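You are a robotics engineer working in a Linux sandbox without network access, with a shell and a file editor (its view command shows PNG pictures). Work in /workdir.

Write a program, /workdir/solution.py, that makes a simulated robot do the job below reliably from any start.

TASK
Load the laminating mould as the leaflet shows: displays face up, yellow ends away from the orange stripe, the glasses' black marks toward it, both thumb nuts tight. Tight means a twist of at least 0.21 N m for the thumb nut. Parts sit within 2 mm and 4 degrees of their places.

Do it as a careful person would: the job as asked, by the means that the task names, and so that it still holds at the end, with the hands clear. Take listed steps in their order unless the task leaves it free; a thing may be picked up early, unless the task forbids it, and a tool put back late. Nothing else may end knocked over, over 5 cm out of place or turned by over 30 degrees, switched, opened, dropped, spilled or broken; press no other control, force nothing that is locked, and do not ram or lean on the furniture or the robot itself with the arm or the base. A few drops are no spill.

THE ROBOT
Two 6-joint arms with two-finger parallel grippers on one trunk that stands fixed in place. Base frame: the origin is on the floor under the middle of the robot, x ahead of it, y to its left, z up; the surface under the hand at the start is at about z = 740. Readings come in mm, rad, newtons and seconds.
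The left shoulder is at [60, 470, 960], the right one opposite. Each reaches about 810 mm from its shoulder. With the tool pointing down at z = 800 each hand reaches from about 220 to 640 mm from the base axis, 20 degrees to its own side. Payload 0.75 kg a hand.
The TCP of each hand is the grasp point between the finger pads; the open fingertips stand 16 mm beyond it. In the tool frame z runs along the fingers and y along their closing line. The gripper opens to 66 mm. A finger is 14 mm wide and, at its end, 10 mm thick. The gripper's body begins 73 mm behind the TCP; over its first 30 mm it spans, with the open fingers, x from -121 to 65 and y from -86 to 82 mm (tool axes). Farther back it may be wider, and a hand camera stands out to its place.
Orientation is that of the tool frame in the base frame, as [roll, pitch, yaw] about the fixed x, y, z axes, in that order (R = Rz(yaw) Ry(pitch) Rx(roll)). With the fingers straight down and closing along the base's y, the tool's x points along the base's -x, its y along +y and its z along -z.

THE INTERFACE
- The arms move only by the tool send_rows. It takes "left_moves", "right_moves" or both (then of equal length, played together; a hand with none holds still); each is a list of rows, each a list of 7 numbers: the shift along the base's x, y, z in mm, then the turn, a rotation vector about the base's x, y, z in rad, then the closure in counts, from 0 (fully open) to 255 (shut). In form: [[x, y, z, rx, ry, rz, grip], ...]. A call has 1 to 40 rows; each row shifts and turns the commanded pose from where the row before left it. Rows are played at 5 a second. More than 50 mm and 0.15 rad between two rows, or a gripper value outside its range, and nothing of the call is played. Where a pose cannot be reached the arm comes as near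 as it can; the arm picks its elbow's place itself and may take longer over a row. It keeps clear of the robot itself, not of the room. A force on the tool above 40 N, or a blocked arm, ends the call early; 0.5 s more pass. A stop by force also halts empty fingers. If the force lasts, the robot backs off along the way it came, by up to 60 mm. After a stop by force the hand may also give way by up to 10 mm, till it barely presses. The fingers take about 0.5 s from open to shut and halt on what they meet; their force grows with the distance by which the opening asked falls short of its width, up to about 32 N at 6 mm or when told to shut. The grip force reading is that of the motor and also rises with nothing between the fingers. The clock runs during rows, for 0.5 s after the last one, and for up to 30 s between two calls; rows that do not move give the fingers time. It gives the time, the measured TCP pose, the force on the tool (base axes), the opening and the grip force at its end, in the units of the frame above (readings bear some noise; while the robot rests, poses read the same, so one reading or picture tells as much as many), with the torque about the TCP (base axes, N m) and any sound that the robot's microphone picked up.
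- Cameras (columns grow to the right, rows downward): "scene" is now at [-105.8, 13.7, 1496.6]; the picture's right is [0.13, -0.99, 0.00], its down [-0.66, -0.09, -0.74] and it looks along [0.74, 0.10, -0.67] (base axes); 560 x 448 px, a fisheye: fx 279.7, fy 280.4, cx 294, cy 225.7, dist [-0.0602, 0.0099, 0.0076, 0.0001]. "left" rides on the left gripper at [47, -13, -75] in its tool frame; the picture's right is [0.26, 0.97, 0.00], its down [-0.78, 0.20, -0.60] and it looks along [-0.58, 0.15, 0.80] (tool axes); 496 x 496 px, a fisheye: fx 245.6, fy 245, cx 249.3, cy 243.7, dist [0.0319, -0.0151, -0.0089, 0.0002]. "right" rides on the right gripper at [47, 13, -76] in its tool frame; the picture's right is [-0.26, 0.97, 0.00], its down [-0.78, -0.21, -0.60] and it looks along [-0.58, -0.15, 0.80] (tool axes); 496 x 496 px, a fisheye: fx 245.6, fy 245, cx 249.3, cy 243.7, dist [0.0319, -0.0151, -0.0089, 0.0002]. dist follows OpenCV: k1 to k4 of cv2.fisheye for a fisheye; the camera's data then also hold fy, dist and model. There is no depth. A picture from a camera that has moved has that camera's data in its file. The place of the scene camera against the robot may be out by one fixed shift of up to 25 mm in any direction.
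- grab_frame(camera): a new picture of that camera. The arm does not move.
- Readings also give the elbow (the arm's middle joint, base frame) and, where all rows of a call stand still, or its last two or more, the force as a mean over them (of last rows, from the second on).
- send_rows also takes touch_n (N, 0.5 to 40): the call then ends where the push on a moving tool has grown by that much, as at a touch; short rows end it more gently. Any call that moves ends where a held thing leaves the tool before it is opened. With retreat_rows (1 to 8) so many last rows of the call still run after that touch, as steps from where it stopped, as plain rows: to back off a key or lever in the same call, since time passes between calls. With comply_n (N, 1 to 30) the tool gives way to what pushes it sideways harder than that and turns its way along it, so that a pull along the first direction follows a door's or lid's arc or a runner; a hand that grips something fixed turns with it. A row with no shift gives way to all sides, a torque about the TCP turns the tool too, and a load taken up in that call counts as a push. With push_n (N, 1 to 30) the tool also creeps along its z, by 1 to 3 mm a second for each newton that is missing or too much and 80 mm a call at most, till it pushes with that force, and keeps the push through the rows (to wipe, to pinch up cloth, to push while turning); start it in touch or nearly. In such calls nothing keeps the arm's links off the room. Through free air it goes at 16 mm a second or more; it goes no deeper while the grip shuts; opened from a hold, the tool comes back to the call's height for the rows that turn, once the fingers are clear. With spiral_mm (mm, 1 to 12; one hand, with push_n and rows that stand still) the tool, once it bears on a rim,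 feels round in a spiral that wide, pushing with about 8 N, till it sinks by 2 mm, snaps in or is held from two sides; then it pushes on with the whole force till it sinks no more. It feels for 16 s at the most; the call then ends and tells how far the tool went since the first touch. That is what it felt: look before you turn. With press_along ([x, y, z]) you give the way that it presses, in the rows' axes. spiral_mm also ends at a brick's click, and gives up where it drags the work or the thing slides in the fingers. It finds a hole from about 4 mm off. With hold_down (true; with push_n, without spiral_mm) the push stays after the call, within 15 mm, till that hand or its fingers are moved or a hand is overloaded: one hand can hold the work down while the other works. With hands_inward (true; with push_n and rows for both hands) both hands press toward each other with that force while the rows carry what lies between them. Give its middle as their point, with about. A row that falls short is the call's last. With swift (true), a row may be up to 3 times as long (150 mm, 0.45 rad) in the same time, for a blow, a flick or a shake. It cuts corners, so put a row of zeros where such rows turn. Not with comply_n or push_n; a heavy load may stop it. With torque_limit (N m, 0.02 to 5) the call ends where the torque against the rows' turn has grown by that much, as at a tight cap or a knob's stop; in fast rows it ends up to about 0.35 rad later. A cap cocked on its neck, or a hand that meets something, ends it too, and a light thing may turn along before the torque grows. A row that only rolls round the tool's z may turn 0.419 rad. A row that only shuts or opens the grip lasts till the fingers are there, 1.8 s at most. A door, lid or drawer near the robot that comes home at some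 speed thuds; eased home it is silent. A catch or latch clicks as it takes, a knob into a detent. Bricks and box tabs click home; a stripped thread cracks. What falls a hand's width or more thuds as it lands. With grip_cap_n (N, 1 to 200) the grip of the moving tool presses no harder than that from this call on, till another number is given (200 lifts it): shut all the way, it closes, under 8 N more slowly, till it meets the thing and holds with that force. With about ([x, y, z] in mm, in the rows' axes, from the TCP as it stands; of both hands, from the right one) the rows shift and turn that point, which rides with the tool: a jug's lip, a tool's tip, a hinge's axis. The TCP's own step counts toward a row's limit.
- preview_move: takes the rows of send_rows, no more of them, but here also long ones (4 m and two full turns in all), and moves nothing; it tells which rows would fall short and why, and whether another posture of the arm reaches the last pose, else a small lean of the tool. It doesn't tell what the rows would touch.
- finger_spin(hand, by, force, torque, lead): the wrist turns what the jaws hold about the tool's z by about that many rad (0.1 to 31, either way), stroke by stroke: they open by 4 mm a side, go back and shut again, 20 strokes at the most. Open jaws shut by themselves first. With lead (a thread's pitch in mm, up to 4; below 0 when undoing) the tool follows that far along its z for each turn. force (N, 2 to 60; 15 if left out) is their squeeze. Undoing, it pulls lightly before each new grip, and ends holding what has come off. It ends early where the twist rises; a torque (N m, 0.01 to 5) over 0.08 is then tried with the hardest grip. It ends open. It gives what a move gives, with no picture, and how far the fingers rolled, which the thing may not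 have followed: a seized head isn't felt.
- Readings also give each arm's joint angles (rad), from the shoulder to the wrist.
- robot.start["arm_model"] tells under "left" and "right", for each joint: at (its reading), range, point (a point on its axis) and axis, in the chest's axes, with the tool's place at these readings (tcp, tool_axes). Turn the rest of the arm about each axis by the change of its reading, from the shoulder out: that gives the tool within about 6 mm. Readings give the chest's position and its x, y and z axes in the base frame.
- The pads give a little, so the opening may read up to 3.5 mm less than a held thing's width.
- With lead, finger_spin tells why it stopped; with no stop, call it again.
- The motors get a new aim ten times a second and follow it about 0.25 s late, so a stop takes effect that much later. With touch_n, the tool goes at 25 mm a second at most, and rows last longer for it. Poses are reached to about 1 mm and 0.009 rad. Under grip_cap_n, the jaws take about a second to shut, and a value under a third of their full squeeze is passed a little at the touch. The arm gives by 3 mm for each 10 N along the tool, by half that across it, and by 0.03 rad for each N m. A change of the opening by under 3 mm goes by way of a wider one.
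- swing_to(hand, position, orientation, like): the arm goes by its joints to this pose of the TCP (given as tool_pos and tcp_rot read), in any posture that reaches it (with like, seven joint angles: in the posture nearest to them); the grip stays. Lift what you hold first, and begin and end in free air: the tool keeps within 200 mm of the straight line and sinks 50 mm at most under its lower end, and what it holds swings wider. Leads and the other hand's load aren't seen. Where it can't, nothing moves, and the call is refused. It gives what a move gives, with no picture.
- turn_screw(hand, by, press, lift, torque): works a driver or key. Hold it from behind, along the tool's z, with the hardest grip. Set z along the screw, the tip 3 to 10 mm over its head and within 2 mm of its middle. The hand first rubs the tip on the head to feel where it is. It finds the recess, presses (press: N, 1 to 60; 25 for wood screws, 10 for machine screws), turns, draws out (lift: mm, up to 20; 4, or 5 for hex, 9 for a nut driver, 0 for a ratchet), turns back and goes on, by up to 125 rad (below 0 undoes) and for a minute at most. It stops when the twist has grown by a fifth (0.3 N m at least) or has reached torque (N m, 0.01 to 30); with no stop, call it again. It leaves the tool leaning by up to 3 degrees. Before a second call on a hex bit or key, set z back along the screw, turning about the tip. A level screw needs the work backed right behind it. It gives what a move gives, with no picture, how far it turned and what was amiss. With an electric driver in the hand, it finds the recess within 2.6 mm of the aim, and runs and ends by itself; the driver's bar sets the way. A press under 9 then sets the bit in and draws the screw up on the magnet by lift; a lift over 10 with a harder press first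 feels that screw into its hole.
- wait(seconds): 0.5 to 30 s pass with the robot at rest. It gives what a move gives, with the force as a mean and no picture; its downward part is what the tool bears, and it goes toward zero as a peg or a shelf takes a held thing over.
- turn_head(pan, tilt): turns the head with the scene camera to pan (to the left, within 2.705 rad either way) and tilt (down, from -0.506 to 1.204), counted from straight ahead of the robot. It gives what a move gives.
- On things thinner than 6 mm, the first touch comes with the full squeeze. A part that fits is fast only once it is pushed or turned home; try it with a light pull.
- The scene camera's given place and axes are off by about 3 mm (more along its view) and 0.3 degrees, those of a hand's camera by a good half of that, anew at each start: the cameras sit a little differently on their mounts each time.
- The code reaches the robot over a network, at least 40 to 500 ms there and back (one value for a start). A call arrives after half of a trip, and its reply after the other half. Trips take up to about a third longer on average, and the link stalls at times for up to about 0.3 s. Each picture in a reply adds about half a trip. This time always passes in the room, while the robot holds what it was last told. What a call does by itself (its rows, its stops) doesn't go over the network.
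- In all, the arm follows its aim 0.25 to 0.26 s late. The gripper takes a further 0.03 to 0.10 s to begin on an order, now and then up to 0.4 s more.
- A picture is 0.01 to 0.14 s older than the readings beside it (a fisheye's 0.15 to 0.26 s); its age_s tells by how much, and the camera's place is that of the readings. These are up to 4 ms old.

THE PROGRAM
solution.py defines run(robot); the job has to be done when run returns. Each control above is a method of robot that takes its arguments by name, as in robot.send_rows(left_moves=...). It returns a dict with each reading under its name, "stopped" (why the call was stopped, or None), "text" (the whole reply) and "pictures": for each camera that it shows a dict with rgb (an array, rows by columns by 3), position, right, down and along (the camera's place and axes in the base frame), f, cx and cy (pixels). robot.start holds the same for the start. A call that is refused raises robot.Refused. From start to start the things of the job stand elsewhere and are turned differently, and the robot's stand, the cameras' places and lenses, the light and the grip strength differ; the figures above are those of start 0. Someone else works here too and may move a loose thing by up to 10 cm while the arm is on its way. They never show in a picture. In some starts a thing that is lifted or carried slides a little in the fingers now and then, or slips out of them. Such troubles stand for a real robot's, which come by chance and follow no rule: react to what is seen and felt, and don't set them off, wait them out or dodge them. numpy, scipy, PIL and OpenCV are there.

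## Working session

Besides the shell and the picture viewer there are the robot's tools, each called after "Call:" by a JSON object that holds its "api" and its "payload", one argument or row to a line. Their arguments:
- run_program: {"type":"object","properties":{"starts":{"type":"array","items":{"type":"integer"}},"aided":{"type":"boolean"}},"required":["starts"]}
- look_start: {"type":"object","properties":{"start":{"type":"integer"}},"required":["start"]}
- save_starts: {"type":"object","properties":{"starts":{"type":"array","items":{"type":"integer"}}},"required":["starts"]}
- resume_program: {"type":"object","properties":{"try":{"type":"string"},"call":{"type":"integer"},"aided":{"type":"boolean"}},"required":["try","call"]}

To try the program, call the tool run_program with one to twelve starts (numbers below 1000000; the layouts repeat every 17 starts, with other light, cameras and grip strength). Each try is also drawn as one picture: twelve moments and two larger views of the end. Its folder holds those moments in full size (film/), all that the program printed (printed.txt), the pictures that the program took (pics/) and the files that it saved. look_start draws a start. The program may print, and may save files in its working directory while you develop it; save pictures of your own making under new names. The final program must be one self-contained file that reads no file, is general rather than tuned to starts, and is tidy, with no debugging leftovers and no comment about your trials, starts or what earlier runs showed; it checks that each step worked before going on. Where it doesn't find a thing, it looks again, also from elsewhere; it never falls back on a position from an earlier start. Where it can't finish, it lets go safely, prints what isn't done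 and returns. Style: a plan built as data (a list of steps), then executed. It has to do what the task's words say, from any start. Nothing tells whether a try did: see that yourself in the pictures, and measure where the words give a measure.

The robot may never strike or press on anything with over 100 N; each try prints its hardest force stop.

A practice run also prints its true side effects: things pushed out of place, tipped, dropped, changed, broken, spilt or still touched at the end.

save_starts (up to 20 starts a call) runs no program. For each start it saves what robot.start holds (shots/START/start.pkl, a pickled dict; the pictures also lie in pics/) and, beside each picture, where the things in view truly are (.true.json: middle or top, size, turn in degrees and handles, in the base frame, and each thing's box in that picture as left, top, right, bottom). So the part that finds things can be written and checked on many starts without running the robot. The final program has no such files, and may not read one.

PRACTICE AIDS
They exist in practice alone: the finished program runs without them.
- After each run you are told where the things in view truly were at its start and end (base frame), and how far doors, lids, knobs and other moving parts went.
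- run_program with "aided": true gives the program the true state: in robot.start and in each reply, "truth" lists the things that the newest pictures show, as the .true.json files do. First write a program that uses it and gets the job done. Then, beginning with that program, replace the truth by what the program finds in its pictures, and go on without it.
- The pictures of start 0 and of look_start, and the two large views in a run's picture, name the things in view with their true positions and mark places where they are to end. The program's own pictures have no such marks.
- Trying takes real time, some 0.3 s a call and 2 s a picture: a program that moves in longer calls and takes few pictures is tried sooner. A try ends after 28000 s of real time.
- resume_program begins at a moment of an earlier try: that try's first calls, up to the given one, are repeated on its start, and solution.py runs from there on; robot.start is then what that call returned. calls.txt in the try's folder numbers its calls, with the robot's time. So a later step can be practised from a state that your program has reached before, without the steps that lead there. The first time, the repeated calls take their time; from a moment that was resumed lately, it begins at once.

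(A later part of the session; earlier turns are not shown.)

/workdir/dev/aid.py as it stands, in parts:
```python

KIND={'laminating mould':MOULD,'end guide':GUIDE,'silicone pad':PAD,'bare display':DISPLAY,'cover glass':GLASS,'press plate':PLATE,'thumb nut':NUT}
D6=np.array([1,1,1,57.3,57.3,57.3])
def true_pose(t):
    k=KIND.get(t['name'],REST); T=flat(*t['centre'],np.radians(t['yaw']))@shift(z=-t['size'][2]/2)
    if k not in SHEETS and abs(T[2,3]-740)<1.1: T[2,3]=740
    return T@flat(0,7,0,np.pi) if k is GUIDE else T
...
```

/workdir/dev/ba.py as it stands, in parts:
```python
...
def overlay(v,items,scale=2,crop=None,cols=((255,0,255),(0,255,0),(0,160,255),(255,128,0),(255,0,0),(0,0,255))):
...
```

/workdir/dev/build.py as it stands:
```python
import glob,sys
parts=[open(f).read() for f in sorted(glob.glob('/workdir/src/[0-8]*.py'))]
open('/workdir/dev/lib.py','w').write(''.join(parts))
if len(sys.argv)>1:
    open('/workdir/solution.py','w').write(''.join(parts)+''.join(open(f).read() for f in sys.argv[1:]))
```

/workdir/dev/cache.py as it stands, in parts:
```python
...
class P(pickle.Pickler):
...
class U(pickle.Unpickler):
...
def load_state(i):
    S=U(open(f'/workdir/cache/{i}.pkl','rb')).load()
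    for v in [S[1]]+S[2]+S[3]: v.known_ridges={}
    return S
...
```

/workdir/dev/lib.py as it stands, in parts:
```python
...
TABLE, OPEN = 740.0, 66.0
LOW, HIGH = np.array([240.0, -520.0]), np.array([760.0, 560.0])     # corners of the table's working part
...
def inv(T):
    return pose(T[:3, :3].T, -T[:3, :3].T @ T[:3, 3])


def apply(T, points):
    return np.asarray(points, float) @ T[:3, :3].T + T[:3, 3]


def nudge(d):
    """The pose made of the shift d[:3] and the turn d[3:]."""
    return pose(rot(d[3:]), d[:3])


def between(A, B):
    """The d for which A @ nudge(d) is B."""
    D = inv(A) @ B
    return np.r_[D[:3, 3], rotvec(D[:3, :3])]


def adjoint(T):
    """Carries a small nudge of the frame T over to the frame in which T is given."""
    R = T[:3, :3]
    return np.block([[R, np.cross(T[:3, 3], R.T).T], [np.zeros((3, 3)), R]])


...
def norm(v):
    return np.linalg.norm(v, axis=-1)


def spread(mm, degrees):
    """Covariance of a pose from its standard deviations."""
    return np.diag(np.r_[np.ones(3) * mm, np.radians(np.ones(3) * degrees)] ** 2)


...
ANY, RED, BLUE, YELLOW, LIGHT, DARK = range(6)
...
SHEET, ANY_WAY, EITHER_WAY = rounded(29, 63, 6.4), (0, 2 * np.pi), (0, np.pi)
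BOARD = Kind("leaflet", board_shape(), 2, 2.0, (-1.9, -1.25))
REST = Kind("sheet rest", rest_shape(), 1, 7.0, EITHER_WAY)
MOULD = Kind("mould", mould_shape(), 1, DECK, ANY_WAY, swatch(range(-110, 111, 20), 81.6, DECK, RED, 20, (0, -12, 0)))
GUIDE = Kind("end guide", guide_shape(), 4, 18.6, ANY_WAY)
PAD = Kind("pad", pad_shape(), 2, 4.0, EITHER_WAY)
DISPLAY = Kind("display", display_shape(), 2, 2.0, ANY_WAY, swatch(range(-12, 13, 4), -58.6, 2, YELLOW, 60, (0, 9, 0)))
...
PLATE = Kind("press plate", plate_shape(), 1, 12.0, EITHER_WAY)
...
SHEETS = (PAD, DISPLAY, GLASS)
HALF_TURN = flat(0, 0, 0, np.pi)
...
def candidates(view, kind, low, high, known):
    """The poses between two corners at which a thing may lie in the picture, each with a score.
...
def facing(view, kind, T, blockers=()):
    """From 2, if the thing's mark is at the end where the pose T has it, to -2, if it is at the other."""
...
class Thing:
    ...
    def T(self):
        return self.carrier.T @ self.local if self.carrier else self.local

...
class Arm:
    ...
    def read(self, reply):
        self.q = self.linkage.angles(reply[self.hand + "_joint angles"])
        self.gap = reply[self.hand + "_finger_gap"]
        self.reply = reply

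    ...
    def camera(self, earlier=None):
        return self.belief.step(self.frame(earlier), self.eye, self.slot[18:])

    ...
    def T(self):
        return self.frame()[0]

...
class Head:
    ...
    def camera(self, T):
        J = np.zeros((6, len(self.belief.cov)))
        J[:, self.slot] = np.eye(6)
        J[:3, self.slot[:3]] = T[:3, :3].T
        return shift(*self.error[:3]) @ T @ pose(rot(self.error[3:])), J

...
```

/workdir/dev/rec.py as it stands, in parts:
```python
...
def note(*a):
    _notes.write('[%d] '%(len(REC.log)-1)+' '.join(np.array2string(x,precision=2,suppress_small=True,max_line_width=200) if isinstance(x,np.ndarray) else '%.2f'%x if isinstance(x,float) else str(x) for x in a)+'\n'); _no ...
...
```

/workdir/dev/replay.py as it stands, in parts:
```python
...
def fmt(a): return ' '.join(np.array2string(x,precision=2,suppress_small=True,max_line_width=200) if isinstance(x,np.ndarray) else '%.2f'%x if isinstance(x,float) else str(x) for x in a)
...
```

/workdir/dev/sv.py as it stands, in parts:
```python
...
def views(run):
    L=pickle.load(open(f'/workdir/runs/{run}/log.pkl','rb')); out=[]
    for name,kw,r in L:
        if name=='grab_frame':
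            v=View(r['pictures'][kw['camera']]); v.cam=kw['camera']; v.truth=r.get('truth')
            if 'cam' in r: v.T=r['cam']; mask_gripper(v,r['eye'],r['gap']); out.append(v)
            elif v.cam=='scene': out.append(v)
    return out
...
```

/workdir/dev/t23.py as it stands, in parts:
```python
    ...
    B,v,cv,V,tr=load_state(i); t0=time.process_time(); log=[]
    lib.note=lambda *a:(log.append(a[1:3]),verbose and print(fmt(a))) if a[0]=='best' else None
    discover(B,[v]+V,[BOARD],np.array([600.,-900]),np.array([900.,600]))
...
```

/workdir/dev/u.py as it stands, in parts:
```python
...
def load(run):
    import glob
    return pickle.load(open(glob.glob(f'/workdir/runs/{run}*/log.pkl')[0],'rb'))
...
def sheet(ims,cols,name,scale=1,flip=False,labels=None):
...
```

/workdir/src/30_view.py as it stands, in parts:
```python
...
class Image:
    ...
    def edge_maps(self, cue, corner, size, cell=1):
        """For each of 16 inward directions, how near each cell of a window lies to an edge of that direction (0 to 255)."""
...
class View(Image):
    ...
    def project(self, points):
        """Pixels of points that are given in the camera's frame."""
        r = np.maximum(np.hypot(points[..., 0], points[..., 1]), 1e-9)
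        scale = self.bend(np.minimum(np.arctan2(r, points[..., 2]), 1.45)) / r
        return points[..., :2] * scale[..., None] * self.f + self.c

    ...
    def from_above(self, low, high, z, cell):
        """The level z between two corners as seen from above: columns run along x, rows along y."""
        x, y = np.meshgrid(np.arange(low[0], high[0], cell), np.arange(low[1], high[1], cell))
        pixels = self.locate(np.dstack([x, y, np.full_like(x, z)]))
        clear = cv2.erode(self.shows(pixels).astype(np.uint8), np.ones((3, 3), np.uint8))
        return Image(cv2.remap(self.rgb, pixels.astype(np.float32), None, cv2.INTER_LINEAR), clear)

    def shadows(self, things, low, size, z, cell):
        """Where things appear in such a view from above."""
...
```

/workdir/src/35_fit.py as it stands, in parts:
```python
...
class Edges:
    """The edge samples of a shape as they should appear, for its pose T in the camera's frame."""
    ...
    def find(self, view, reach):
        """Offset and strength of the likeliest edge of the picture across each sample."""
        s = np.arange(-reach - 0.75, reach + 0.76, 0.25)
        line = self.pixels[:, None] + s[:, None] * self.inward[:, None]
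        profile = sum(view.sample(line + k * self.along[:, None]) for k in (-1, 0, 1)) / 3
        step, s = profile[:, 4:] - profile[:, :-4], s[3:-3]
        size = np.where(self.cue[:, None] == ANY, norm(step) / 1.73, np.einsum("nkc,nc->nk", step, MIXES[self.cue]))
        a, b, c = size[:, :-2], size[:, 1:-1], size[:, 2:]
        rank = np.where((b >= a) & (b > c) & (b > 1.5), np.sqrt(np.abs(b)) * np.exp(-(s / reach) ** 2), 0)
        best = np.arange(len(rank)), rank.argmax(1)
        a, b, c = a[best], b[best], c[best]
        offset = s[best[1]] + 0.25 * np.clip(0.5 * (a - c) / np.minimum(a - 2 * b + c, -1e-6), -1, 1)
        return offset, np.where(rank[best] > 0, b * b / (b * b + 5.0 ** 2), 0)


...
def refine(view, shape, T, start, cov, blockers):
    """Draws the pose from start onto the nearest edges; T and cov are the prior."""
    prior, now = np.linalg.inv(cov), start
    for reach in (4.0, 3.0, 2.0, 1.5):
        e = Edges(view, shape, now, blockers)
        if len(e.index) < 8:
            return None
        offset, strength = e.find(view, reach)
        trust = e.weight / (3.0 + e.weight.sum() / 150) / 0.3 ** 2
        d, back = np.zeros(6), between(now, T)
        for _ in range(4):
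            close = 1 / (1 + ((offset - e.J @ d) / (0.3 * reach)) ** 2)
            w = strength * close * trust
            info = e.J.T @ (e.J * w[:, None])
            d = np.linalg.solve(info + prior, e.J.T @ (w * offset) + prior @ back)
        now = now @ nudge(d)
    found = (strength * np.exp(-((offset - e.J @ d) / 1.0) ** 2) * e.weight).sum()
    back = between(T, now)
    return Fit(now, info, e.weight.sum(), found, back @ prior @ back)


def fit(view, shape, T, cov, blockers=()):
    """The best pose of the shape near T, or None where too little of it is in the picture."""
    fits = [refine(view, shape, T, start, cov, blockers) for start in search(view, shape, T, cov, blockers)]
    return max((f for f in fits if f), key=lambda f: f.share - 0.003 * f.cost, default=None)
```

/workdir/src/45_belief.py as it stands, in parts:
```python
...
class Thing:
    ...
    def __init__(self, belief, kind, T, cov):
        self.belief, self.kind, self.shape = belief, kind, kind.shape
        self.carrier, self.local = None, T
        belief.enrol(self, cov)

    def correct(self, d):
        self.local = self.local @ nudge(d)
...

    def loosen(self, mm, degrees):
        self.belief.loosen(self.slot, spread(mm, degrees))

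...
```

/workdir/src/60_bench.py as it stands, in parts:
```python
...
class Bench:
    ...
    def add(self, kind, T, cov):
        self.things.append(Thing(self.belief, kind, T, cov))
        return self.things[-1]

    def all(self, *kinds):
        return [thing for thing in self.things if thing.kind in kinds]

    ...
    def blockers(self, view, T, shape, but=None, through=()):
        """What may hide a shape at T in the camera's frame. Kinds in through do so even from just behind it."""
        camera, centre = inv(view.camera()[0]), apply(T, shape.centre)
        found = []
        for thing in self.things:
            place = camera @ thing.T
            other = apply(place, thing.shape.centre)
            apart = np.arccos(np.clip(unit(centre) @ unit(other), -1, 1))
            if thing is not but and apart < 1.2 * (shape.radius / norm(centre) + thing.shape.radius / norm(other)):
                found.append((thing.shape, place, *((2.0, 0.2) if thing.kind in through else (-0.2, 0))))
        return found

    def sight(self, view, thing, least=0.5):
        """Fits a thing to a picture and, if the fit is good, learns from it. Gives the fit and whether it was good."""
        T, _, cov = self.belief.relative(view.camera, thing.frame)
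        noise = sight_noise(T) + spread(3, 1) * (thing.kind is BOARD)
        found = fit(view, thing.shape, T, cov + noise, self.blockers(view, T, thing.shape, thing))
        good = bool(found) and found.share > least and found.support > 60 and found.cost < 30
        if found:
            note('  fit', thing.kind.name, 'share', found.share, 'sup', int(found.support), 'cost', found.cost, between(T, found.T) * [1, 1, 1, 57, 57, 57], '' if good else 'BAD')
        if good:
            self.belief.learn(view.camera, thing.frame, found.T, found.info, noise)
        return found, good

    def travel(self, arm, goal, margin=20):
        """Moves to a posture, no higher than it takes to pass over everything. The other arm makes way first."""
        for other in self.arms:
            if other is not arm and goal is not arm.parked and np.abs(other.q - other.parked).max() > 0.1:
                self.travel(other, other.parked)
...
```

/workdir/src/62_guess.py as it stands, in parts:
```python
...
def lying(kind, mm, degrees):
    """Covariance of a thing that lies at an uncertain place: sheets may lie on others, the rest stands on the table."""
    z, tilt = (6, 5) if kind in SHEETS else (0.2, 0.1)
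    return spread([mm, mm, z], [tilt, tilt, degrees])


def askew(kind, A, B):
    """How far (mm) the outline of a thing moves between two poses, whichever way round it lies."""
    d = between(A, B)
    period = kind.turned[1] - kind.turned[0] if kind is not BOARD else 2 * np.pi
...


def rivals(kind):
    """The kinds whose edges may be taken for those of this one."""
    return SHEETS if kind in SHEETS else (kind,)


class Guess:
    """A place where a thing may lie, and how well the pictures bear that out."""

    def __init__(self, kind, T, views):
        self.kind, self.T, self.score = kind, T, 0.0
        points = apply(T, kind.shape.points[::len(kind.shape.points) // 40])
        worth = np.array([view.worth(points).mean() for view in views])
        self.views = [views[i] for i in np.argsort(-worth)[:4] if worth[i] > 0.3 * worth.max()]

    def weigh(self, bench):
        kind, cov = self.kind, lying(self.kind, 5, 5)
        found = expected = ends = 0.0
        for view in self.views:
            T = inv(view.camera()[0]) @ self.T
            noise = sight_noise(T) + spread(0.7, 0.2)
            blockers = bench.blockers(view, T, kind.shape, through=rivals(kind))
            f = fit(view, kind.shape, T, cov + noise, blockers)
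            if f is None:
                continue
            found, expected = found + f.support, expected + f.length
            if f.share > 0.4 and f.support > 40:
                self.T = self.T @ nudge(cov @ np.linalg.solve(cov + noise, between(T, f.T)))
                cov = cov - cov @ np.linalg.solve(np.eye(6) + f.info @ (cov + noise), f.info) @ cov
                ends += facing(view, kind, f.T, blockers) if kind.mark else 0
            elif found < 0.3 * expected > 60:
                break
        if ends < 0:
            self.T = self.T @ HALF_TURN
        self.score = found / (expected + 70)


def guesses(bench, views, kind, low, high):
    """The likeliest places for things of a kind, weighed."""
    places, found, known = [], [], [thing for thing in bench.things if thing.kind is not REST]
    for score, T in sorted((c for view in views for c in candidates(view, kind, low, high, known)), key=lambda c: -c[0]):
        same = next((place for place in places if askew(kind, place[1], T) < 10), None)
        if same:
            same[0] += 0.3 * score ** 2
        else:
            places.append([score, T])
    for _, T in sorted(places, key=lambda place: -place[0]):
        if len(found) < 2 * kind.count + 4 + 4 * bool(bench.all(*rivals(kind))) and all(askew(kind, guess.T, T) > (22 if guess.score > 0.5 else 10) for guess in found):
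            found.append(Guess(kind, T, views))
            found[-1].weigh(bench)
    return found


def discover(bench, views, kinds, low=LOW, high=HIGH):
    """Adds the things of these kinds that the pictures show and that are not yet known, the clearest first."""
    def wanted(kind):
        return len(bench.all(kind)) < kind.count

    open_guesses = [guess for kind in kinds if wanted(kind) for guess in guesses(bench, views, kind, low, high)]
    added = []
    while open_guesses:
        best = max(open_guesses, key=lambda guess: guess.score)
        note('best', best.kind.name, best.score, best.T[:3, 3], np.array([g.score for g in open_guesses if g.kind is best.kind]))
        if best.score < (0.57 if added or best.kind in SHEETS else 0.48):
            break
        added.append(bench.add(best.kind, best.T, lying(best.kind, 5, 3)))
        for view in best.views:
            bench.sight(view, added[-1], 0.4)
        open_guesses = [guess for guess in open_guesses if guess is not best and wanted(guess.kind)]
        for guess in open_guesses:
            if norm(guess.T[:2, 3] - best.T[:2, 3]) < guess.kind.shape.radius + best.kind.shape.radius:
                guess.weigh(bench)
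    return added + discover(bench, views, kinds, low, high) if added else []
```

```bash
cd /workdir && sed -i 's/(0.57 if added or best.kind in SHEETS else 0.48)/(0.57 if best.kind in SHEETS else 0.52 if added else 0.48)/' src/62_guess.py && python dev/build.py; cd dev; cat > t26.py <<'E'
from cache import *; from u import sheet; from ba import overlay
exec(open('aid.py').read().split('def P(')[0]); KIND['sheet rest']=REST
i,x0,y0=9,571,-7
B,v,cv,V,tr=load_state(i)
G=true_pose([x for x in tr if 'laminating' in x['name']][0])@inv(B.mould.T)
x=min((x for x in tr if x['name'] in KIND),key=lambda x:norm(np.array(x['centre'][:2])-[x0,y0])); k=KIND[x['name']]; W=inv(G)@true_pose(x)
discover(B,[v]+V,[BOARD],np.array([600.,-900]),np.array([900.,600])); discover(B,[v]+V,[PLATE]); discover(B,V,SHEETS)
for g in guesses(B,V,k,LOW,HIGH): print(fmt([g.score,g.T[:3,3],askew(k,g.T,W)]))
g=Guess(k,W,V); ims=[]
for w in g.views:
    c=candidates(w,k,LOW,HIGH,B.things); print([(round(float(s),2),int(askew(k,T,W))) for s,T in c])
    low=W[:2,3]-120; plan=w.from_above(low,low+240,750,2.0); m=w.shadows(B.things,low,plan.clear.shape,750,2.0); plan.clear[m]=0
    im=plan.rgb.copy(); im[plan.clear==0]//=3; ims+=[im,plan.edge_maps(DARK,0,(120,120)).max(0)]
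sheet(ims,8,'a',scale=2)
E
python t26.py
```

```text
0.44 [513.2  148.17 739.07] 195.35
0.45 [520.6  242.39 745.87] 286.62
0.38 [518.66 333.64 747.86] 377.16
0.46 [520.73 240.02 737.52] 282.32
0.46 [510.96  48.06 765.08] 239.98
0.46 [511.85  63.69 740.94] 119.38
0.46 [570.62  -5.4  747.24] 218.37
0.42 [507.83 -78.03 741.41] 132.17
0.42 [516.85 149.14 740.81] 335.84
0.43 [505.6  -77.73 741.08] 132.38
0.48 [510.26 -77.86 739.87] 130.89
0.38 [515.9  -61.31 743.24] 285.51
[(0.42, 215), (0.36, 229), (0.36, 134), (0.36, 222), (0.34, 286)]
[(0.41, 218), (0.38, 118), (0.37, 110), (0.36, 288), (0.34, 275)]
[(0.46, 201), (0.38, 120), (0.37, 234), (0.35, 289), (0.34, 239)]
[(0.4, 264), (0.37, 283), (0.35, 162), (0.35, 258), (0.35, 288)]
```

View /workdir/pics/a.png

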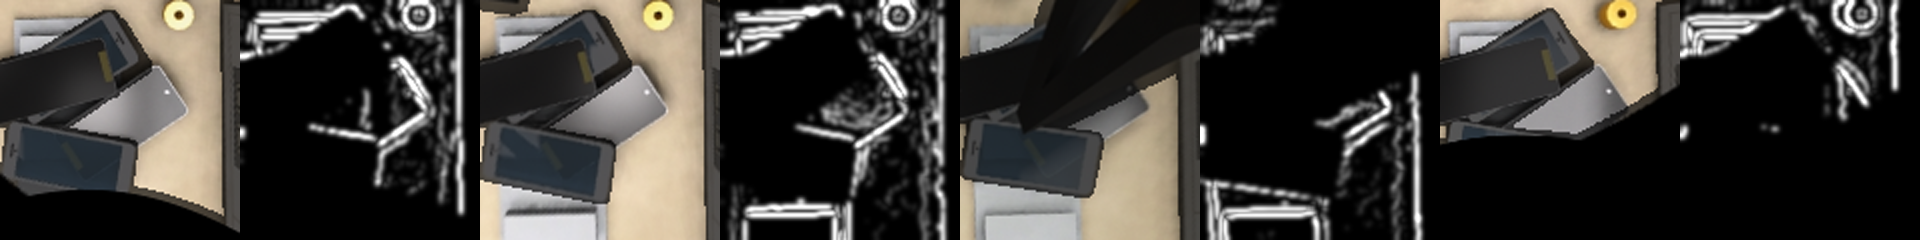

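```bash
cd /workdir && python - <<'E'
p='/workdir/src/62_guess.py'; s=open(p).read()
s=s.replace('''    def weigh(self, bench):
        kind, cov''','''    def weigh(self, bench):
        self.score, self.T = self.tried(bench, self.T)
        if self.kind.mark and 0.35 < self.score < 0.7:
            self.score, self.T = max((self.score, self.T), self.tried(bench, self.T @ HALF_TURN), key=lambda result: result[0])

    def tried(self, bench, place):
        kind, cov''').replace("inv(view.camera()[0]) @ self.T","inv(view.camera()[0]) @ place").replace("self.T = self.T @ nudge(cov","place = place @ nudge(cov")
s=s.replace('''        if ends < 0:
            self.T = self.T @ HALF_TURN
        self.score = found / (expected + 70)
''','''        return found / (expected + 70), place @ HALF_TURN if ends < 0 else place
''')
open(p,'w').write(s)
E
python dev/build.py; cd dev; python t23.py 9 5 z; grep -h "hold\|lifted" ../runs/0*_start14/notes.txt | head -30; ls ../runs/010_start14/film; python - <<'E'
import cv2
for f in ['/workdir/runs/010_start14/film.png']: print(cv2.imread(f).shape)
E
```

```text
9 boards 2 worst 4.6 t 4 48 low ['display 0.50', 'thumb nut 0.57'] ['pad dz -1.7 dt 1.3', 'pad dz -2.1 dt -0.3', 'MISS display [571.0, -7.0, 752.0] 57']
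5 boards 2 worst 5.0 t 5 39 low [] ['pad dz -1.3 dt 1.6', 'FLIP glass']
[14] hold -1.00
[24] lifted 50.10 0.00
[26] hold -1.00
[36] lifted 57.20 11.70
[53] hold -1.00
[61] lifted 57.30 11.90
[72] hold -1.00
[79] lifted 57.40 11.20
[13] hold 0.50 0 0 -0.48
[23] lifted 57.20 8.00
[38] hold 0.80 0 0 -0.72
[48] lifted 57.50 6.90
[65] hold 0.80 35 0 -0.72
[72] lifted 57.40 8.00
[89] hold 0.80 -35 0.22 -0.72
[98] lifted 36.80 0.00
[100] hold 0.50 45 -0.22 -0.48
[110] lifted 57.30 7.30
00_0s.png
01_16s.png
02_37s.png
03_48s.png
04_65s.png
05_82s.png
06_99s.png
07_118s.png
08_140s.png
09_158s.png
10_187s.png
11_211s.png
(1000, 1280, 3)
```

View /workdir/runs/010_start14/film.png

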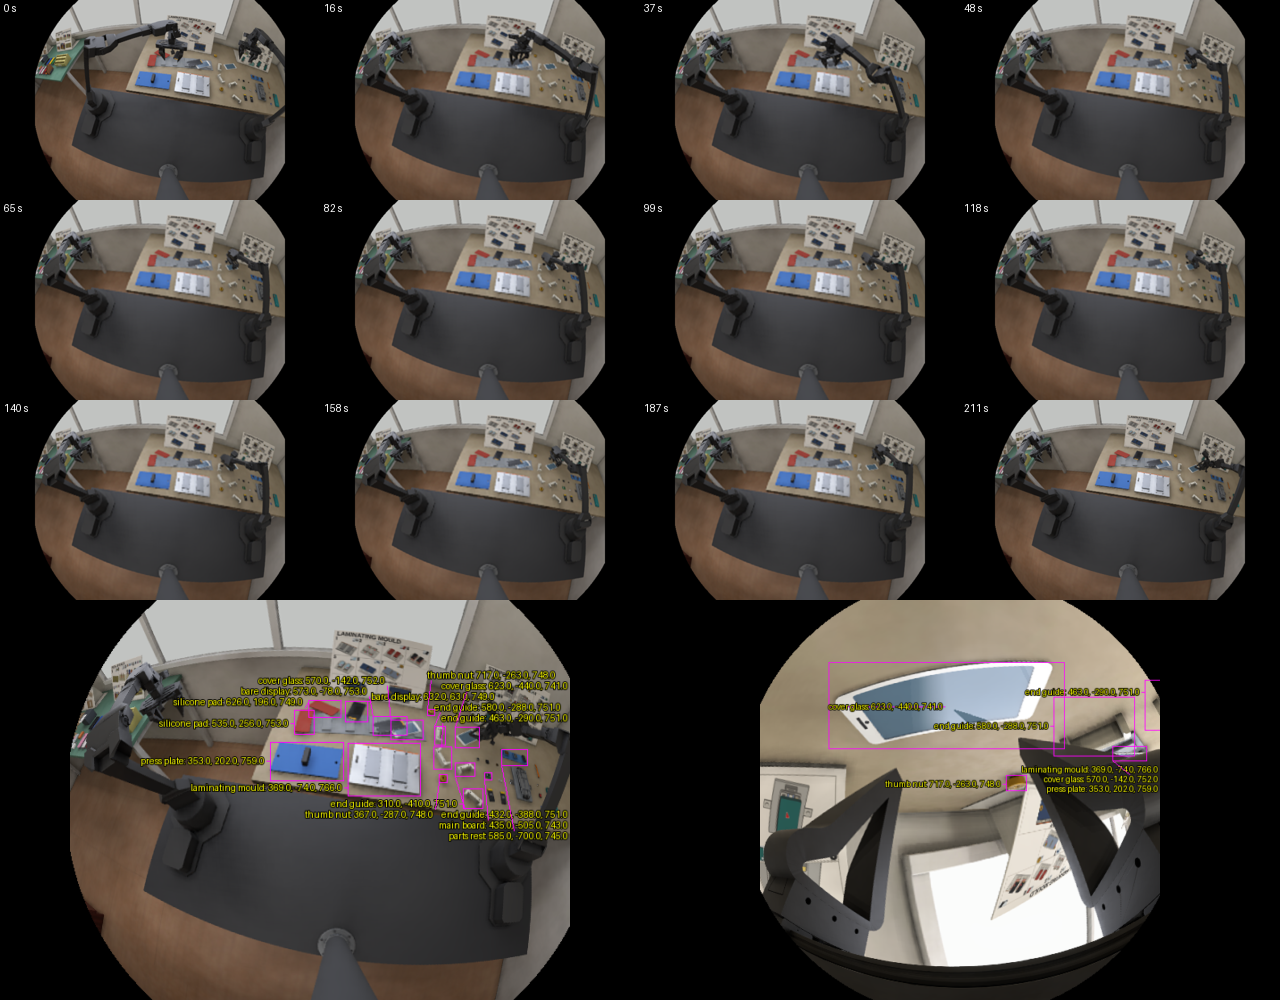

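```bash
cd /workdir/dev; export OMP_NUM_THREADS=1 OPENBLAS_NUM_THREADS=1; cat > t26.py <<'E'
from cache import *; from u import sheet; from ba import overlay
exec(open('aid.py').read().split('def P(')[0]); KIND['sheet rest']=REST
i,x0,y0=9,571,-7
B,v,cv,V,tr=load_state(i)
G=true_pose([x for x in tr if 'laminating' in x['name']][0])@inv(B.mould.T)
x=min((x for x in tr if x['name'] in KIND),key=lambda x:norm(np.array(x['centre'][:2])-[x0,y0])); k=KIND[x['name']]; W=inv(G)@true_pose(x)
discover(B,[v]+V,[BOARD],np.array([600.,-900]),np.array([900.,600])); discover(B,[v]+V,[PLATE]); discover(B,V,SHEETS)
f0=lib.fit
def f1(*a):
    f=f0(*a); print('   ',f and '%.2f %d'%(f.share,f.length), f and (between(W,a[0].camera()[0]@f.T)*D6).round(1)); return f
for w in V:
    for s,T in candidates(w,k,LOW,HIGH,B.things):
        if norm(T[:2,3]-W[:2,3])<20:
            print(round(s,2),(between(W,T)*D6).round()); lib.fit=f1; g=Guess(k,T,V); g.weigh(B); print(g.score)
E
python t26.py
```

```text
0.42 [  -0.    7.   -3.   -0.    0. -177.]
    0.53 207 [  -2.1    7.8   -3.3    0.8   -2.3 -179.4]
    0.50 174 [  -2.4    7.3   -4.1    0.2   -2.4 -179.3]
    0.44 98 [  -5.5    5.9   -9.3   -3.2   -2.2 -179.5]
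    0.29 83 [  -5.     7.1   -6.9   -2.5   -1.6 -179.7]
    0.53 205 [  -4.4    7.5   -7.9   -2.9   -2.5 -179.3]
    0.50 174 [  -3.5    6.6   -6.3   -1.2   -2.3 -179.4]
    0.44 98 [  -5.5    6.1   -9.5   -3.4   -2.2 -179.4]
    0.29 83 [  -5.     7.2   -7.    -2.7   -1.5 -179.7]
0.4169715813573281
0.41 [ -2.   9.  -3.   0.  -0. 179.]
    0.53 205 [  -2.2    7.8   -3.4    0.4   -2.3 -179.5]
    0.51 173 [  -2.3    7.3   -3.9   -0.1   -2.2 -179.4]
    0.44 98 [  -5.4    5.8   -9.2   -3.2   -2.2 -179.5]
    0.28 83 [  -5.     7.1   -6.8   -2.7   -1.6 -179.7]
    0.53 205 [  -4.4    7.5   -7.9   -3.    -2.4 -179.4]
    0.49 174 [  -3.6    6.7   -6.3   -1.3   -2.1 -179.5]
    0.44 98 [  -5.6    6.    -9.5   -3.4   -2.1 -179.5]
    0.29 83 [  -5.     7.2   -7.1   -2.7   -1.5 -179.7]
0.4187458084010925
0.45 [-3.  1. -3.  0.  0. -1.]
    0.81 130 [ 5.3 -0.5  4.5  2.6 10.5 -1.5]
    0.75 106 [ 5.6  2.8  7.1  2.4  6.1 -1.6]
    0.87 50 [ 0.1 -2.3 -1.   1.3  7.4 -0.7]
    0.85 52 [ 1.1 -2.   2.4 -0.7  3.6  0.3]
    0.53 206 [  -1.5    7.9   -2.     1.8   -2.1 -179.5]
    0.50 173 [  -2.     7.6   -3.3    0.5   -2.2 -179.3]
    0.68 69 [   0.8    6.8   -4.8    0.7   -3.  -179.4]
    0.43 99 [  -4.4    4.7   -7.4   -1.8   -2.1 -179.5]
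0.6698085877711533
```

```bash
cd /workdir && python - <<'E'
p='/workdir/src/62_guess.py'; s=open(p).read()
s=s.replace('''        self.score, self.T = self.tried(bench, self.T)
        if self.kind.mark and 0.35 < self.score < 0.7:
            self.score, self.T = max((self.score, self.T), self.tried(bench, self.T @ HALF_TURN), key=lambda result: result[0])
''','''        results = [self.tried(bench, self.T)]
        if self.kind.mark and 0.35 < results[0][0] < 0.7:
            results.append(self.tried(bench, self.T @ HALF_TURN))
        self.score, self.T = max(results, key=lambda result: result[0])
''')
open(p,'w').write(s)
E
python dev/build.py; cd dev;  export OMP_NUM_THREADS=1 OPENBLAS_NUM_THREADS=1; python t23.py 9 z
```

```text
9 boards 2 worst 2.1 t 2 26 low ['display 0.50', 'thumb nut 0.57'] ['pad dz -1.7 dt 1.3', 'pad dz -2.2 dt -0.3', 'MISS display [571.0, -7.0, 752.0] 58']
```

```bash
cd /workdir/dev; export OMP_NUM_THREADS=1 OPENBLAS_NUM_THREADS=1; cat > t26.py <<'E'
from cache import *; from u import sheet; from ba import overlay
exec(open('aid.py').read().split('def P(')[0]); KIND['sheet rest']=REST
i,x0,y0=9,571,-7
B,v,cv,V,tr=load_state(i)
G=true_pose([x for x in tr if 'laminating' in x['name']][0])@inv(B.mould.T)
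x=min((x for x in tr if x['name'] in KIND),key=lambda x:norm(np.array(x['centre'][:2])-[x0,y0])); k=KIND[x['name']]; W=inv(G)@true_pose(x)
discover(B,[v]+V,[BOARD],np.array([600.,-900]),np.array([900.,600])); discover(B,[v]+V,[PLATE]); discover(B,V,SHEETS)
for w in V:
    for s,T in candidates(w,k,LOW,HIGH,B.things):
        if norm(T[:2,3]-W[:2,3])<20:
            g=Guess(k,T,V); print(round(s,2),(between(W,T)*D6).round(),[(round(a,2),(between(W,b)*D6).round()) for a,b in (g.tried(B,T),g.tried(B,T@HALF_TURN))])
for g in guesses(B,V,k,LOW,HIGH): print(fmt([g.score,g.T[:3,3],askew(k,g.T,W)]))
E
python t26.py | sed 's/np.float64//g;s/array//g'
```

```text
0.42 [  -0.    7.   -3.   -0.    0. -177.] [((0.46), ([  -1.,    7.,   -4.,    1.,   -3., -179.])), ((0.77), ([-1., -1., -1.,  0., -1., -0.]))]
0.41 [ -2.   9.  -3.   0.  -0. 179.] [((0.46), ([  -1.,    7.,   -4.,    1.,   -3., -179.])), ((0.54), ([-5.,  6., -9.,  0.,  1., -0.]))]
0.44 [-3.  1. -3.  0.  0. -1.] [((0.77), ([-1., -1., -1.,  0., -1., -0.])), ((0.45), ([  -1.,    7.,   -5.,   -8.,   -2., -180.]))]
0.43 [517.   148.78 740.24] 335.28
0.42 [522.79 333.8  748.03] 511.44
0.49 [521.36 239.69 737.87] 420.75
0.43 [509.77  41.72 752.7 ] 119.42
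0.46 [511.81  63.74 740.81] 119.29
0.77 [563.61  -1.59 750.14] 1.14
0.47 [510.24 -77.93 740.25] 130.94
0.44 [516.61 148.24 739.4 ] 334.10
0.45 [510.54 -78.07 743.47] 130.63
0.43 [505.5  -77.51 739.95] 132.57
0.34 [525.41 387.75 752.31] 430.01
0.22 [362. 506. 748.] 718.55
```

```bash
cd /workdir && python - <<'E'
p='/workdir/src/35_fit.py'; s=open(p).read()
s=s.replace('''"""Offset and strength of the likeliest edge''','''"""Offset and contrast of the likeliest edge''').replace("np.where(rank[best] > 0, b * b / (b * b + 5.0 ** 2), 0)","np.where(rank[best] > 0, b, 0)")
s=s.replace('''        offset, strength = e.find(view, reach)
''','''        offset, contrast = e.find(view, reach)
        strength = contrast ** 2 / (contrast ** 2 + 5.0 ** 2)
''')
open(p,'w').write(s)
p='/workdir/src/45_belief.py'; s=open(p).read()
s=s.replace('''        self.carrier, self.local = None, T
''','''        self.carrier, self.local = None, T
        self.under = []         # the sheets that lie on it
        self.ends = 0.0         # how sure it is which end is which
''')
s=s.replace('''    def loosen(self, mm, degrees):''','''    def turn(self, by):
        """Takes the thing's frame to be turned by that much against what it was."""
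        self.local, A, cov = self.local @ by, adjoint(inv(by)), self.belief.cov
        cov[self.slot] = A @ cov[self.slot]
        cov[:, self.slot] = cov[:, self.slot] @ A.T

    def loosen(self, mm, degrees):''')
open(p,'w').write(s)
p='/workdir/src/60_bench.py'; s=open(p).read()
s=s.replace('''Kinds in through do so even from just behind it."""''','''Things in through do so even from just behind it."""''').replace("if thing.kind in through else","if thing in through else")
s=s.replace('''        found = fit(view, thing.shape, T, cov + noise, self.blockers(view, T, thing.shape, thing))
''','''        blockers = self.blockers(view, T, thing.shape, thing, thing.under)
        found = fit(view, thing.shape, T, cov + noise, blockers)
''').replace('''found.info, noise)
        return''','''found.info, noise)
        if good and thing.kind.mark:
            thing.ends = 0.7 * thing.ends + facing(view, thing.kind, found.T, blockers)
            if thing.ends < -0.5 and thing.kind in SHEETS:
                thing.turn(HALF_TURN)
                thing.ends *= -1
        return''')
open(p,'w').write(s)
p='/workdir/src/62_guess.py'; s=open(p).read()
s=s.replace("through=rivals(kind))","through=bench.all(*rivals(kind)))")
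s=s.replace('''        points = apply(T, kind.shape.points[::len(kind.shape.points) // 40])
        worth = np.array([view.worth(points).mean() for view in views])
        self.views = [views[i] for i in np.argsort(-worth)[:4] if worth[i] > 0.3 * worth.max()]
''','''        self.views = best_views(views, apply(T, kind.shape.points[::len(kind.shape.points) // 40]))
''')
s=s.replace('''class Guess:''','''def best_views(views, points):
    worth = np.array([view.worth(points).mean() for view in views])
    return [views[i] for i in np.argsort(-worth)[:4] if worth[i] > 0.3 * worth.max()]


class Guess:''')
s=s.replace('''        added.append(bench.add(best.kind, best.T, lying(best.kind, 5, 3)))
        for view in best.views:
            bench.sight(view, added[-1], 0.4)
''','''        thing = bench.add(best.kind, best.T, lying(best.kind, 3, 2))
        thing.under = overlapping(bench, thing)
        for view in best.views:
            bench.sight(view, thing, 0.4)
        stack(bench, views, thing)
        added.append(thing)
''')
s=s.replace('''def discover(''','''def within(sheet, points, margin):
    """Which points lie over or under a sheet, grown by the margin."""
    return (np.abs(apply(inv(sheet.T), points)[:, :2]) < SHEET.max(0) + margin).all(1)


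def overlapping(bench, sheet):
    """The other loose sheets that lie on a sheet or under it."""
    others = [other for other in bench.all(*SHEETS) if sheet.kind in SHEETS and other is not sheet and other.carrier is None]
    return [other for other in others if within(other, apply(sheet.T, sheet.shape.points), -0.5).any()]


def crossing(bench, views, sheet, other):
    """How plainly the edges of a sheet show where they cross another; below 0 if they do not."""
    inside = within(other, apply(sheet.T, sheet.shape.points), -2)
    verdict = 0.0
    for view in best_views(views, apply(sheet.T, sheet.shape.points[inside])) if inside.any() else ():
        T = inv(view.camera()[0]) @ sheet.T
        found = refine(view, sheet.shape, T, T, spread(1.0, 0.3), bench.blockers(view, T, sheet.shape, sheet, [other, *sheet.under]))
        thirds = [b for b in bench.blockers(view, T, sheet.shape, sheet, sheet.under) if norm(b[1] - inv(view.camera()[0]) @ other.T).max() > 1e-6]
        e = Edges(view, sheet.shape, found.T if found else T, thirds)
        if inside[e.index].any():
            contrast = e.find(view, 1.5)[1]
            verdict += ((contrast ** 2 / (contrast ** 2 + 14.0 ** 2) - 0.4) * e.weight)[inside[e.index]].sum()
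    return verdict


def stack(bench, views, sheet):
    """Tells for each sheet that overlaps this one which of the two lies on top."""
    for other in overlapping(bench, sheet):
        points = apply(sheet.T, sheet.shape.points)
        higher = apply(inv(other.T), points[within(other, points, 0)])[:, 2].mean() - (sheet.kind.height + other.kind.height) / 2
        a, b = crossing(bench, views, sheet, other), crossing(bench, views, other, sheet)
        note('stack', sheet.kind.name, sheet.T[:2, 3].round(), other.kind.name, other.T[:2, 3].round(), a, b, higher)
        upper, lower = (sheet, other) if a - b + 4 * higher > 0 else (other, sheet)
        upper.under = [thing for thing in upper.under if thing is not lower]
        lower.under = [thing for thing in lower.under if thing is not upper] + [upper]


def discover(''')
open(p,'w').write(s)
p='/workdir/dev/cache.py'; s=open(p).read()
s=s.replace("    return S","    for t in S[0].things: t.under=[]; t.ends=0.0\n    return S")
open(p,'w').write(s)
p='/workdir/dev/t23.py'; s=open(p).read()
s=s.replace("if a[0]=='best' else None","if a[0]=='best' else st.append(fmt(a[1:])) if a[0]=='stack' else None; st=[]")
s+="    if 's' in sys.argv: print(*['   %d '%i+x for x in st],sep='\\n',flush=True)\n    P(open(f'/workdir/cache/f{i}.pkl','wb')).dump((B,v,[],V,tr)) if [setattr(w,'known_ridges',{}) for w in [v]+V] else 0\n"
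open(p,'w').write(s)
E
python dev/build.py; cd dev; export OMP_NUM_THREADS=1 OPENBLAS_NUM_THREADS=1; (python t23.py 0 1 2 3 4 5 6 7 s > o & python t23.py 8 9 10 11 12 13 15 16 s > o2; wait); cat o o2 | grep -v '^$' | sed 's/\. */ /3g' | head -0;  cat o o2 | grep -v '^$' | sed 's/low \[.*\] \[/[/'
```

```text
0 boards 2 worst 2.2 t 2 25 []
   0 glass [ 597. -136.] glass [ 647. -120.] 55.39 171.52 -2.00
1 boards 2 worst 3.4 t 2 20 []
   1 glass [553. 182.] display [535. 209.] -205.11 156.62 0.78
   1 display [664. 381.] glass [636. 352.] -20.83 384.00 -7.71
2 boards 2 worst 2.8 t 2 20 []
   2 glass [537. 287.] pad [640. 305.] -19.09 18.71 -2.57
   2 display [608.   7.] glass [584. -80.] 23.52 -21.85 1.32
3 boards 2 worst 4.5 t 2 23 ['FLIP glass']
   3 display [624. 242.] glass [619. 195.] -73.22 362.90 -4.77
   3 glass [564. 107.] glass [619. 195.] -34.60 106.60 -3.65
   3 glass [564. 107.] display [558.  85.] -282.08 120.64 -0.28
4 boards 2 worst 6.3 t 2 26 []
   4 pad [642. 296.] glass [619. 274.] -183.47 332.45 -7.56
   4 display [569. 243.] glass [619. 274.] -78.33 96.16 -6.74
   4 display [569. 243.] pad [642. 295.] 0.00 0.00 -0.12
   4 display [598.  62.] glass [591. -16.] -70.93 84.01 -4.29
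5 boards 2 worst 4.5 t 3 26 ['FLIP glass']
   5 glass [ 621. -158.] display [ 601. -218.] -106.57 83.24 -2.65
   5 display [559. -99.] glass [ 622. -158.] -30.35 95.92 -6.91
   5 glass [ 623. -117.] glass [ 622. -158.] -16.98 316.39 -5.06
   5 glass [ 623. -117.] display [559. -99.] -89.29 75.70 -0.71
6 boards 2 worst 5.4 t 1 27 []
   6 display [575.  -7.] glass [652. -72.] 53.74 -37.06 3.97
7 boards 2 worst 5.7 t 2 21 []
   7 pad [592. 296.] glass [547. 281.] -91.39 249.71 -4.96
   7 glass [543. -41.] display [563.   8.] -210.50 197.84 -0.04
8 boards 2 worst 3.0 t 2 24 []
   8 glass [517. 175.] pad [587. 223.] -98.73 85.61 -3.93
9 boards 2 worst 2.1 t 2 28 ['MISS display [571.0, -7.0, 752.0] 60']
   9 glass [515. -56.] display [493. -44.] -280.06 226.29 -1.32
   9 display [525. -47.] glass [512.  34.] -6.19 18.34 13.00
   9 display [525. -47.] display [493. -44.] 6.90 196.83 2.99
   9 display [525. -47.] glass [515. -56.] -64.75 220.83 2.54
10 boards 2 worst 3.8 t 3 25 ['FLIP glass']
   10 glass [598. 140.] display [594. 165.] -215.02 155.09 0.94
   10 glass [638. 264.] pad [613. 293.] -292.55 159.20 -5.16
   10 glass [638. 264.] display [594. 165.] -56.60 61.08 -2.34
11 boards 2 worst 7.0 t 2 20 []
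   11 pad [617. 281.] glass [645. 222.] 1.09 0.00 -5.85
   11 display [580. -47.] glass [610.  34.] -57.00 144.29 -8.01
12 boards 2 worst 2.7 t 2 25 []
   12 display [625.  65.] glass [585.  58.] -50.55 220.94 -3.15
13 boards 2 worst 5.0 t 2 25 []
   13 display [548.   2.] glass [502.  15.] -148.01 115.57 -7.33
15 boards 2 worst 4.7 t 2 20 []
   15 glass [640. 316.] pad [556. 321.] -50.48 97.45 -1.45
   15 glass [584.   6.] display [607. -24.] -150.28 177.76 -0.83
16 boards 2 worst 4.3 t 2 23 []
   16 glass [635. 117.] pad [552.  78.] -77.30 69.64 -3.20
   16 glass [635. 117.] display [638. 193.] -45.49 57.28 -2.94
   16 glass [564. 153.] pad [552.  78.] -169.93 114.17 -1.32
   16 glass [564. 153.] display [638. 193.] -42.50 78.95 -1.92
   16 glass [564. 153.] glass [635. 117.] 19.56 -8.09 2.48
```

```bash
cd /workdir/dev; export OMP_NUM_THREADS=1 OPENBLAS_NUM_THREADS=1; python t23.py 9 v | grep display; cat > t26.py <<'E'
from cache import *; from u import sheet; from ba import overlay
B,v,cv,V,tr=U(open('/workdir/cache/f9.pkl','rb')).load()
t=B.all(DISPLAY)[1]; ims=[]
for w in Guess(DISPLAY,t.T,V).views:
    T=inv(w.camera()[0])@t.T; u=w.project(T[:3,3]).astype(int); s=2
    im=np.pad(overlay(w,[(t.shape,T)],s),((200,200),(200,200),(0,0))); ims.append(im[u[1]*s:u[1]*s+400,u[0]*s:u[0]*s+400])
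sheet(ims,4,'a')
E
python t26.py
```

```text
best display 0.79 [492.24 -43.62 750.65] [0.79 0.1  0.24 0.43 0.12 0.43 0.5  0.33]
best display 0.52 [512.05  39.65 745.12] [0.1  0.24 0.43 0.12 0.52 0.5  0.34]
best display 0.67 [525.49 -46.5  749.51] [0.67 0.44 0.49 0.42 0.43 0.46 0.5  0.46 0.45 0.46 0.41 0.52]
9 boards 2 worst 2.1 t 2 26 low ['display 0.52', 'thumb nut 0.57'] ['MISS display [571.0, -7.0, 752.0] 60']
```

View /workdir/pics/a.png

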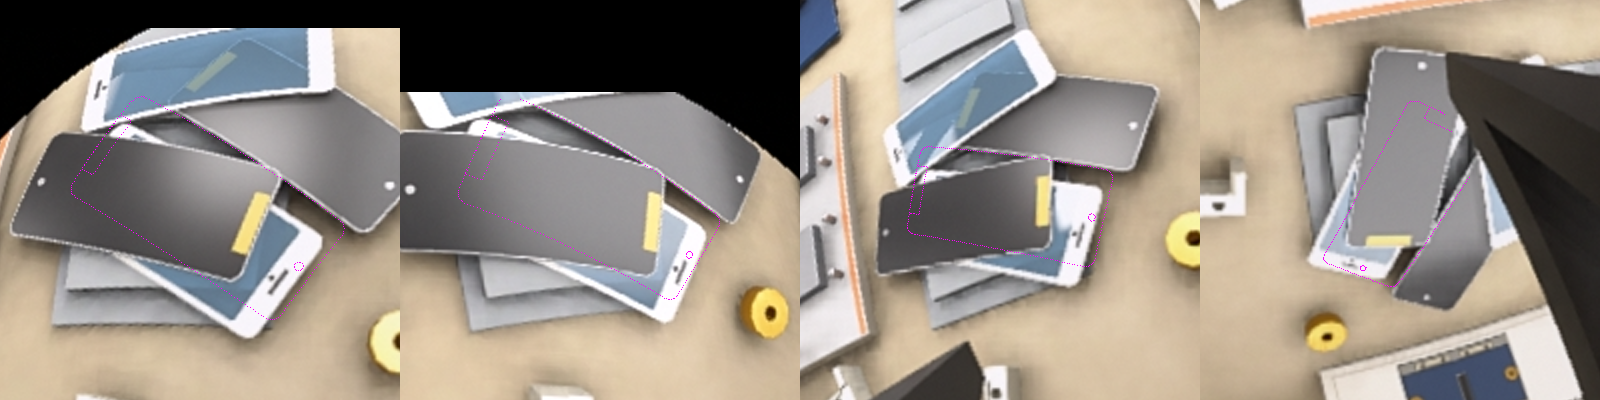

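```bash
cd /workdir && sed -i 's/same\[0\] += 0.3 \* score \*\* 2/same[0] += 0.3 * max(score - 0.33, 0)/; s/2 \* kind.count + 4 + 4 \* bool/2 * kind.count + 4 + 10 * bool/; s/found \/ (expected + 70)/found \/ (expected + 90)/' src/62_guess.py && python dev/build.py; cd dev; export OMP_NUM_THREADS=1 OPENBLAS_NUM_THREADS=1; (python t23.py 0 1 2 3 4 5 6 7 > o & python t23.py 8 9 10 11 12 13 15 16 > o2; wait);  cat o o2 | grep -v '^$' | sed 's/boards 2//; s/end guide/g/g; s/sheet rest/r/g'
cat > t27.py <<'E'
from cache import *; from u import sheet
ims=[]
for i in (9,1,15,5):
    B,v,cv,V,tr=U(open(f'/workdir/cache/f{i}.pkl','rb')).load()
    cell=4.0; low=LOW-[40,0]; plan=v.from_above(low,HIGH,TABLE,cell); taken=v.shadows(B.things,low,plan.clear.shape,TABLE,cell)
    d=np.log(plan.smooth+8); near=cv2.dilate(v.shadows([t for t in B.things if t.kind is not BOARD],low,plan.clear.shape,TABLE,cell).astype(np.uint8),np.ones((15,15),np.uint8))>0
    d=d-np.median(d[near&~taken],0); lum=d.mean(2); ch=norm(d-lum[...,None])
    bare=(ch<0.07)&(np.abs(lum)<0.25)
    ims+=[plan.rgb,np.clip(ch*1500,0,255).astype(np.uint8),np.clip(128+lum*300,0,255).astype(np.uint8),np.dstack([bare,bare,taken]).astype(np.uint8)*255]
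sheet([im.swapaxes(0,1)[::-1,::-1] for im in ims],4,'a',scale=1.7)
E
python t27.py
```

```text
0  worst 2.2 t 2 21 low ['thumb nut 0.59', 'r 0.58'] []
1  worst 3.4 t 2 19 low ['g 0.59', 'g 0.55'] []
2  worst 2.8 t 2 19 low [] []
3  worst 4.5 t 2 27 low ['glass 0.50', 'r 0.60'] ['FLIP glass']
4  worst 6.3 t 2 24 low ['r 0.59'] []
5  worst 4.8 t 2 22 low [] ['FLIP glass']
6  worst 5.3 t 2 24 low ['r 0.58', 'g 0.56', 'g 0.55', 'g 0.52', 'g 0.52'] []
7  worst 5.7 t 2 26 low ['g 0.58', 'g 0.57'] []
8  worst 2.9 t 2 22 low [] []
9  worst 2.1 t 2 26 low ['display 0.43', 'thumb nut 0.55'] ['MISS display [571.0, -7.0, 752.0] 60']
10  worst 3.9 t 2 23 low [] ['FLIP glass']
11  worst 7.1 t 2 21 low [] []
12  worst 2.7 t 2 22 low [] []
13  worst 3.4 t 2 27 low ['display 0.43', 'g 0.58', 'g 0.57', 'g 0.55'] []
15  worst 4.7 t 2 24 low ['g 0.57'] []
16  worst 4.3 t 2 27 low ['g 0.56', 'g 0.55', 'g 0.54'] []
```

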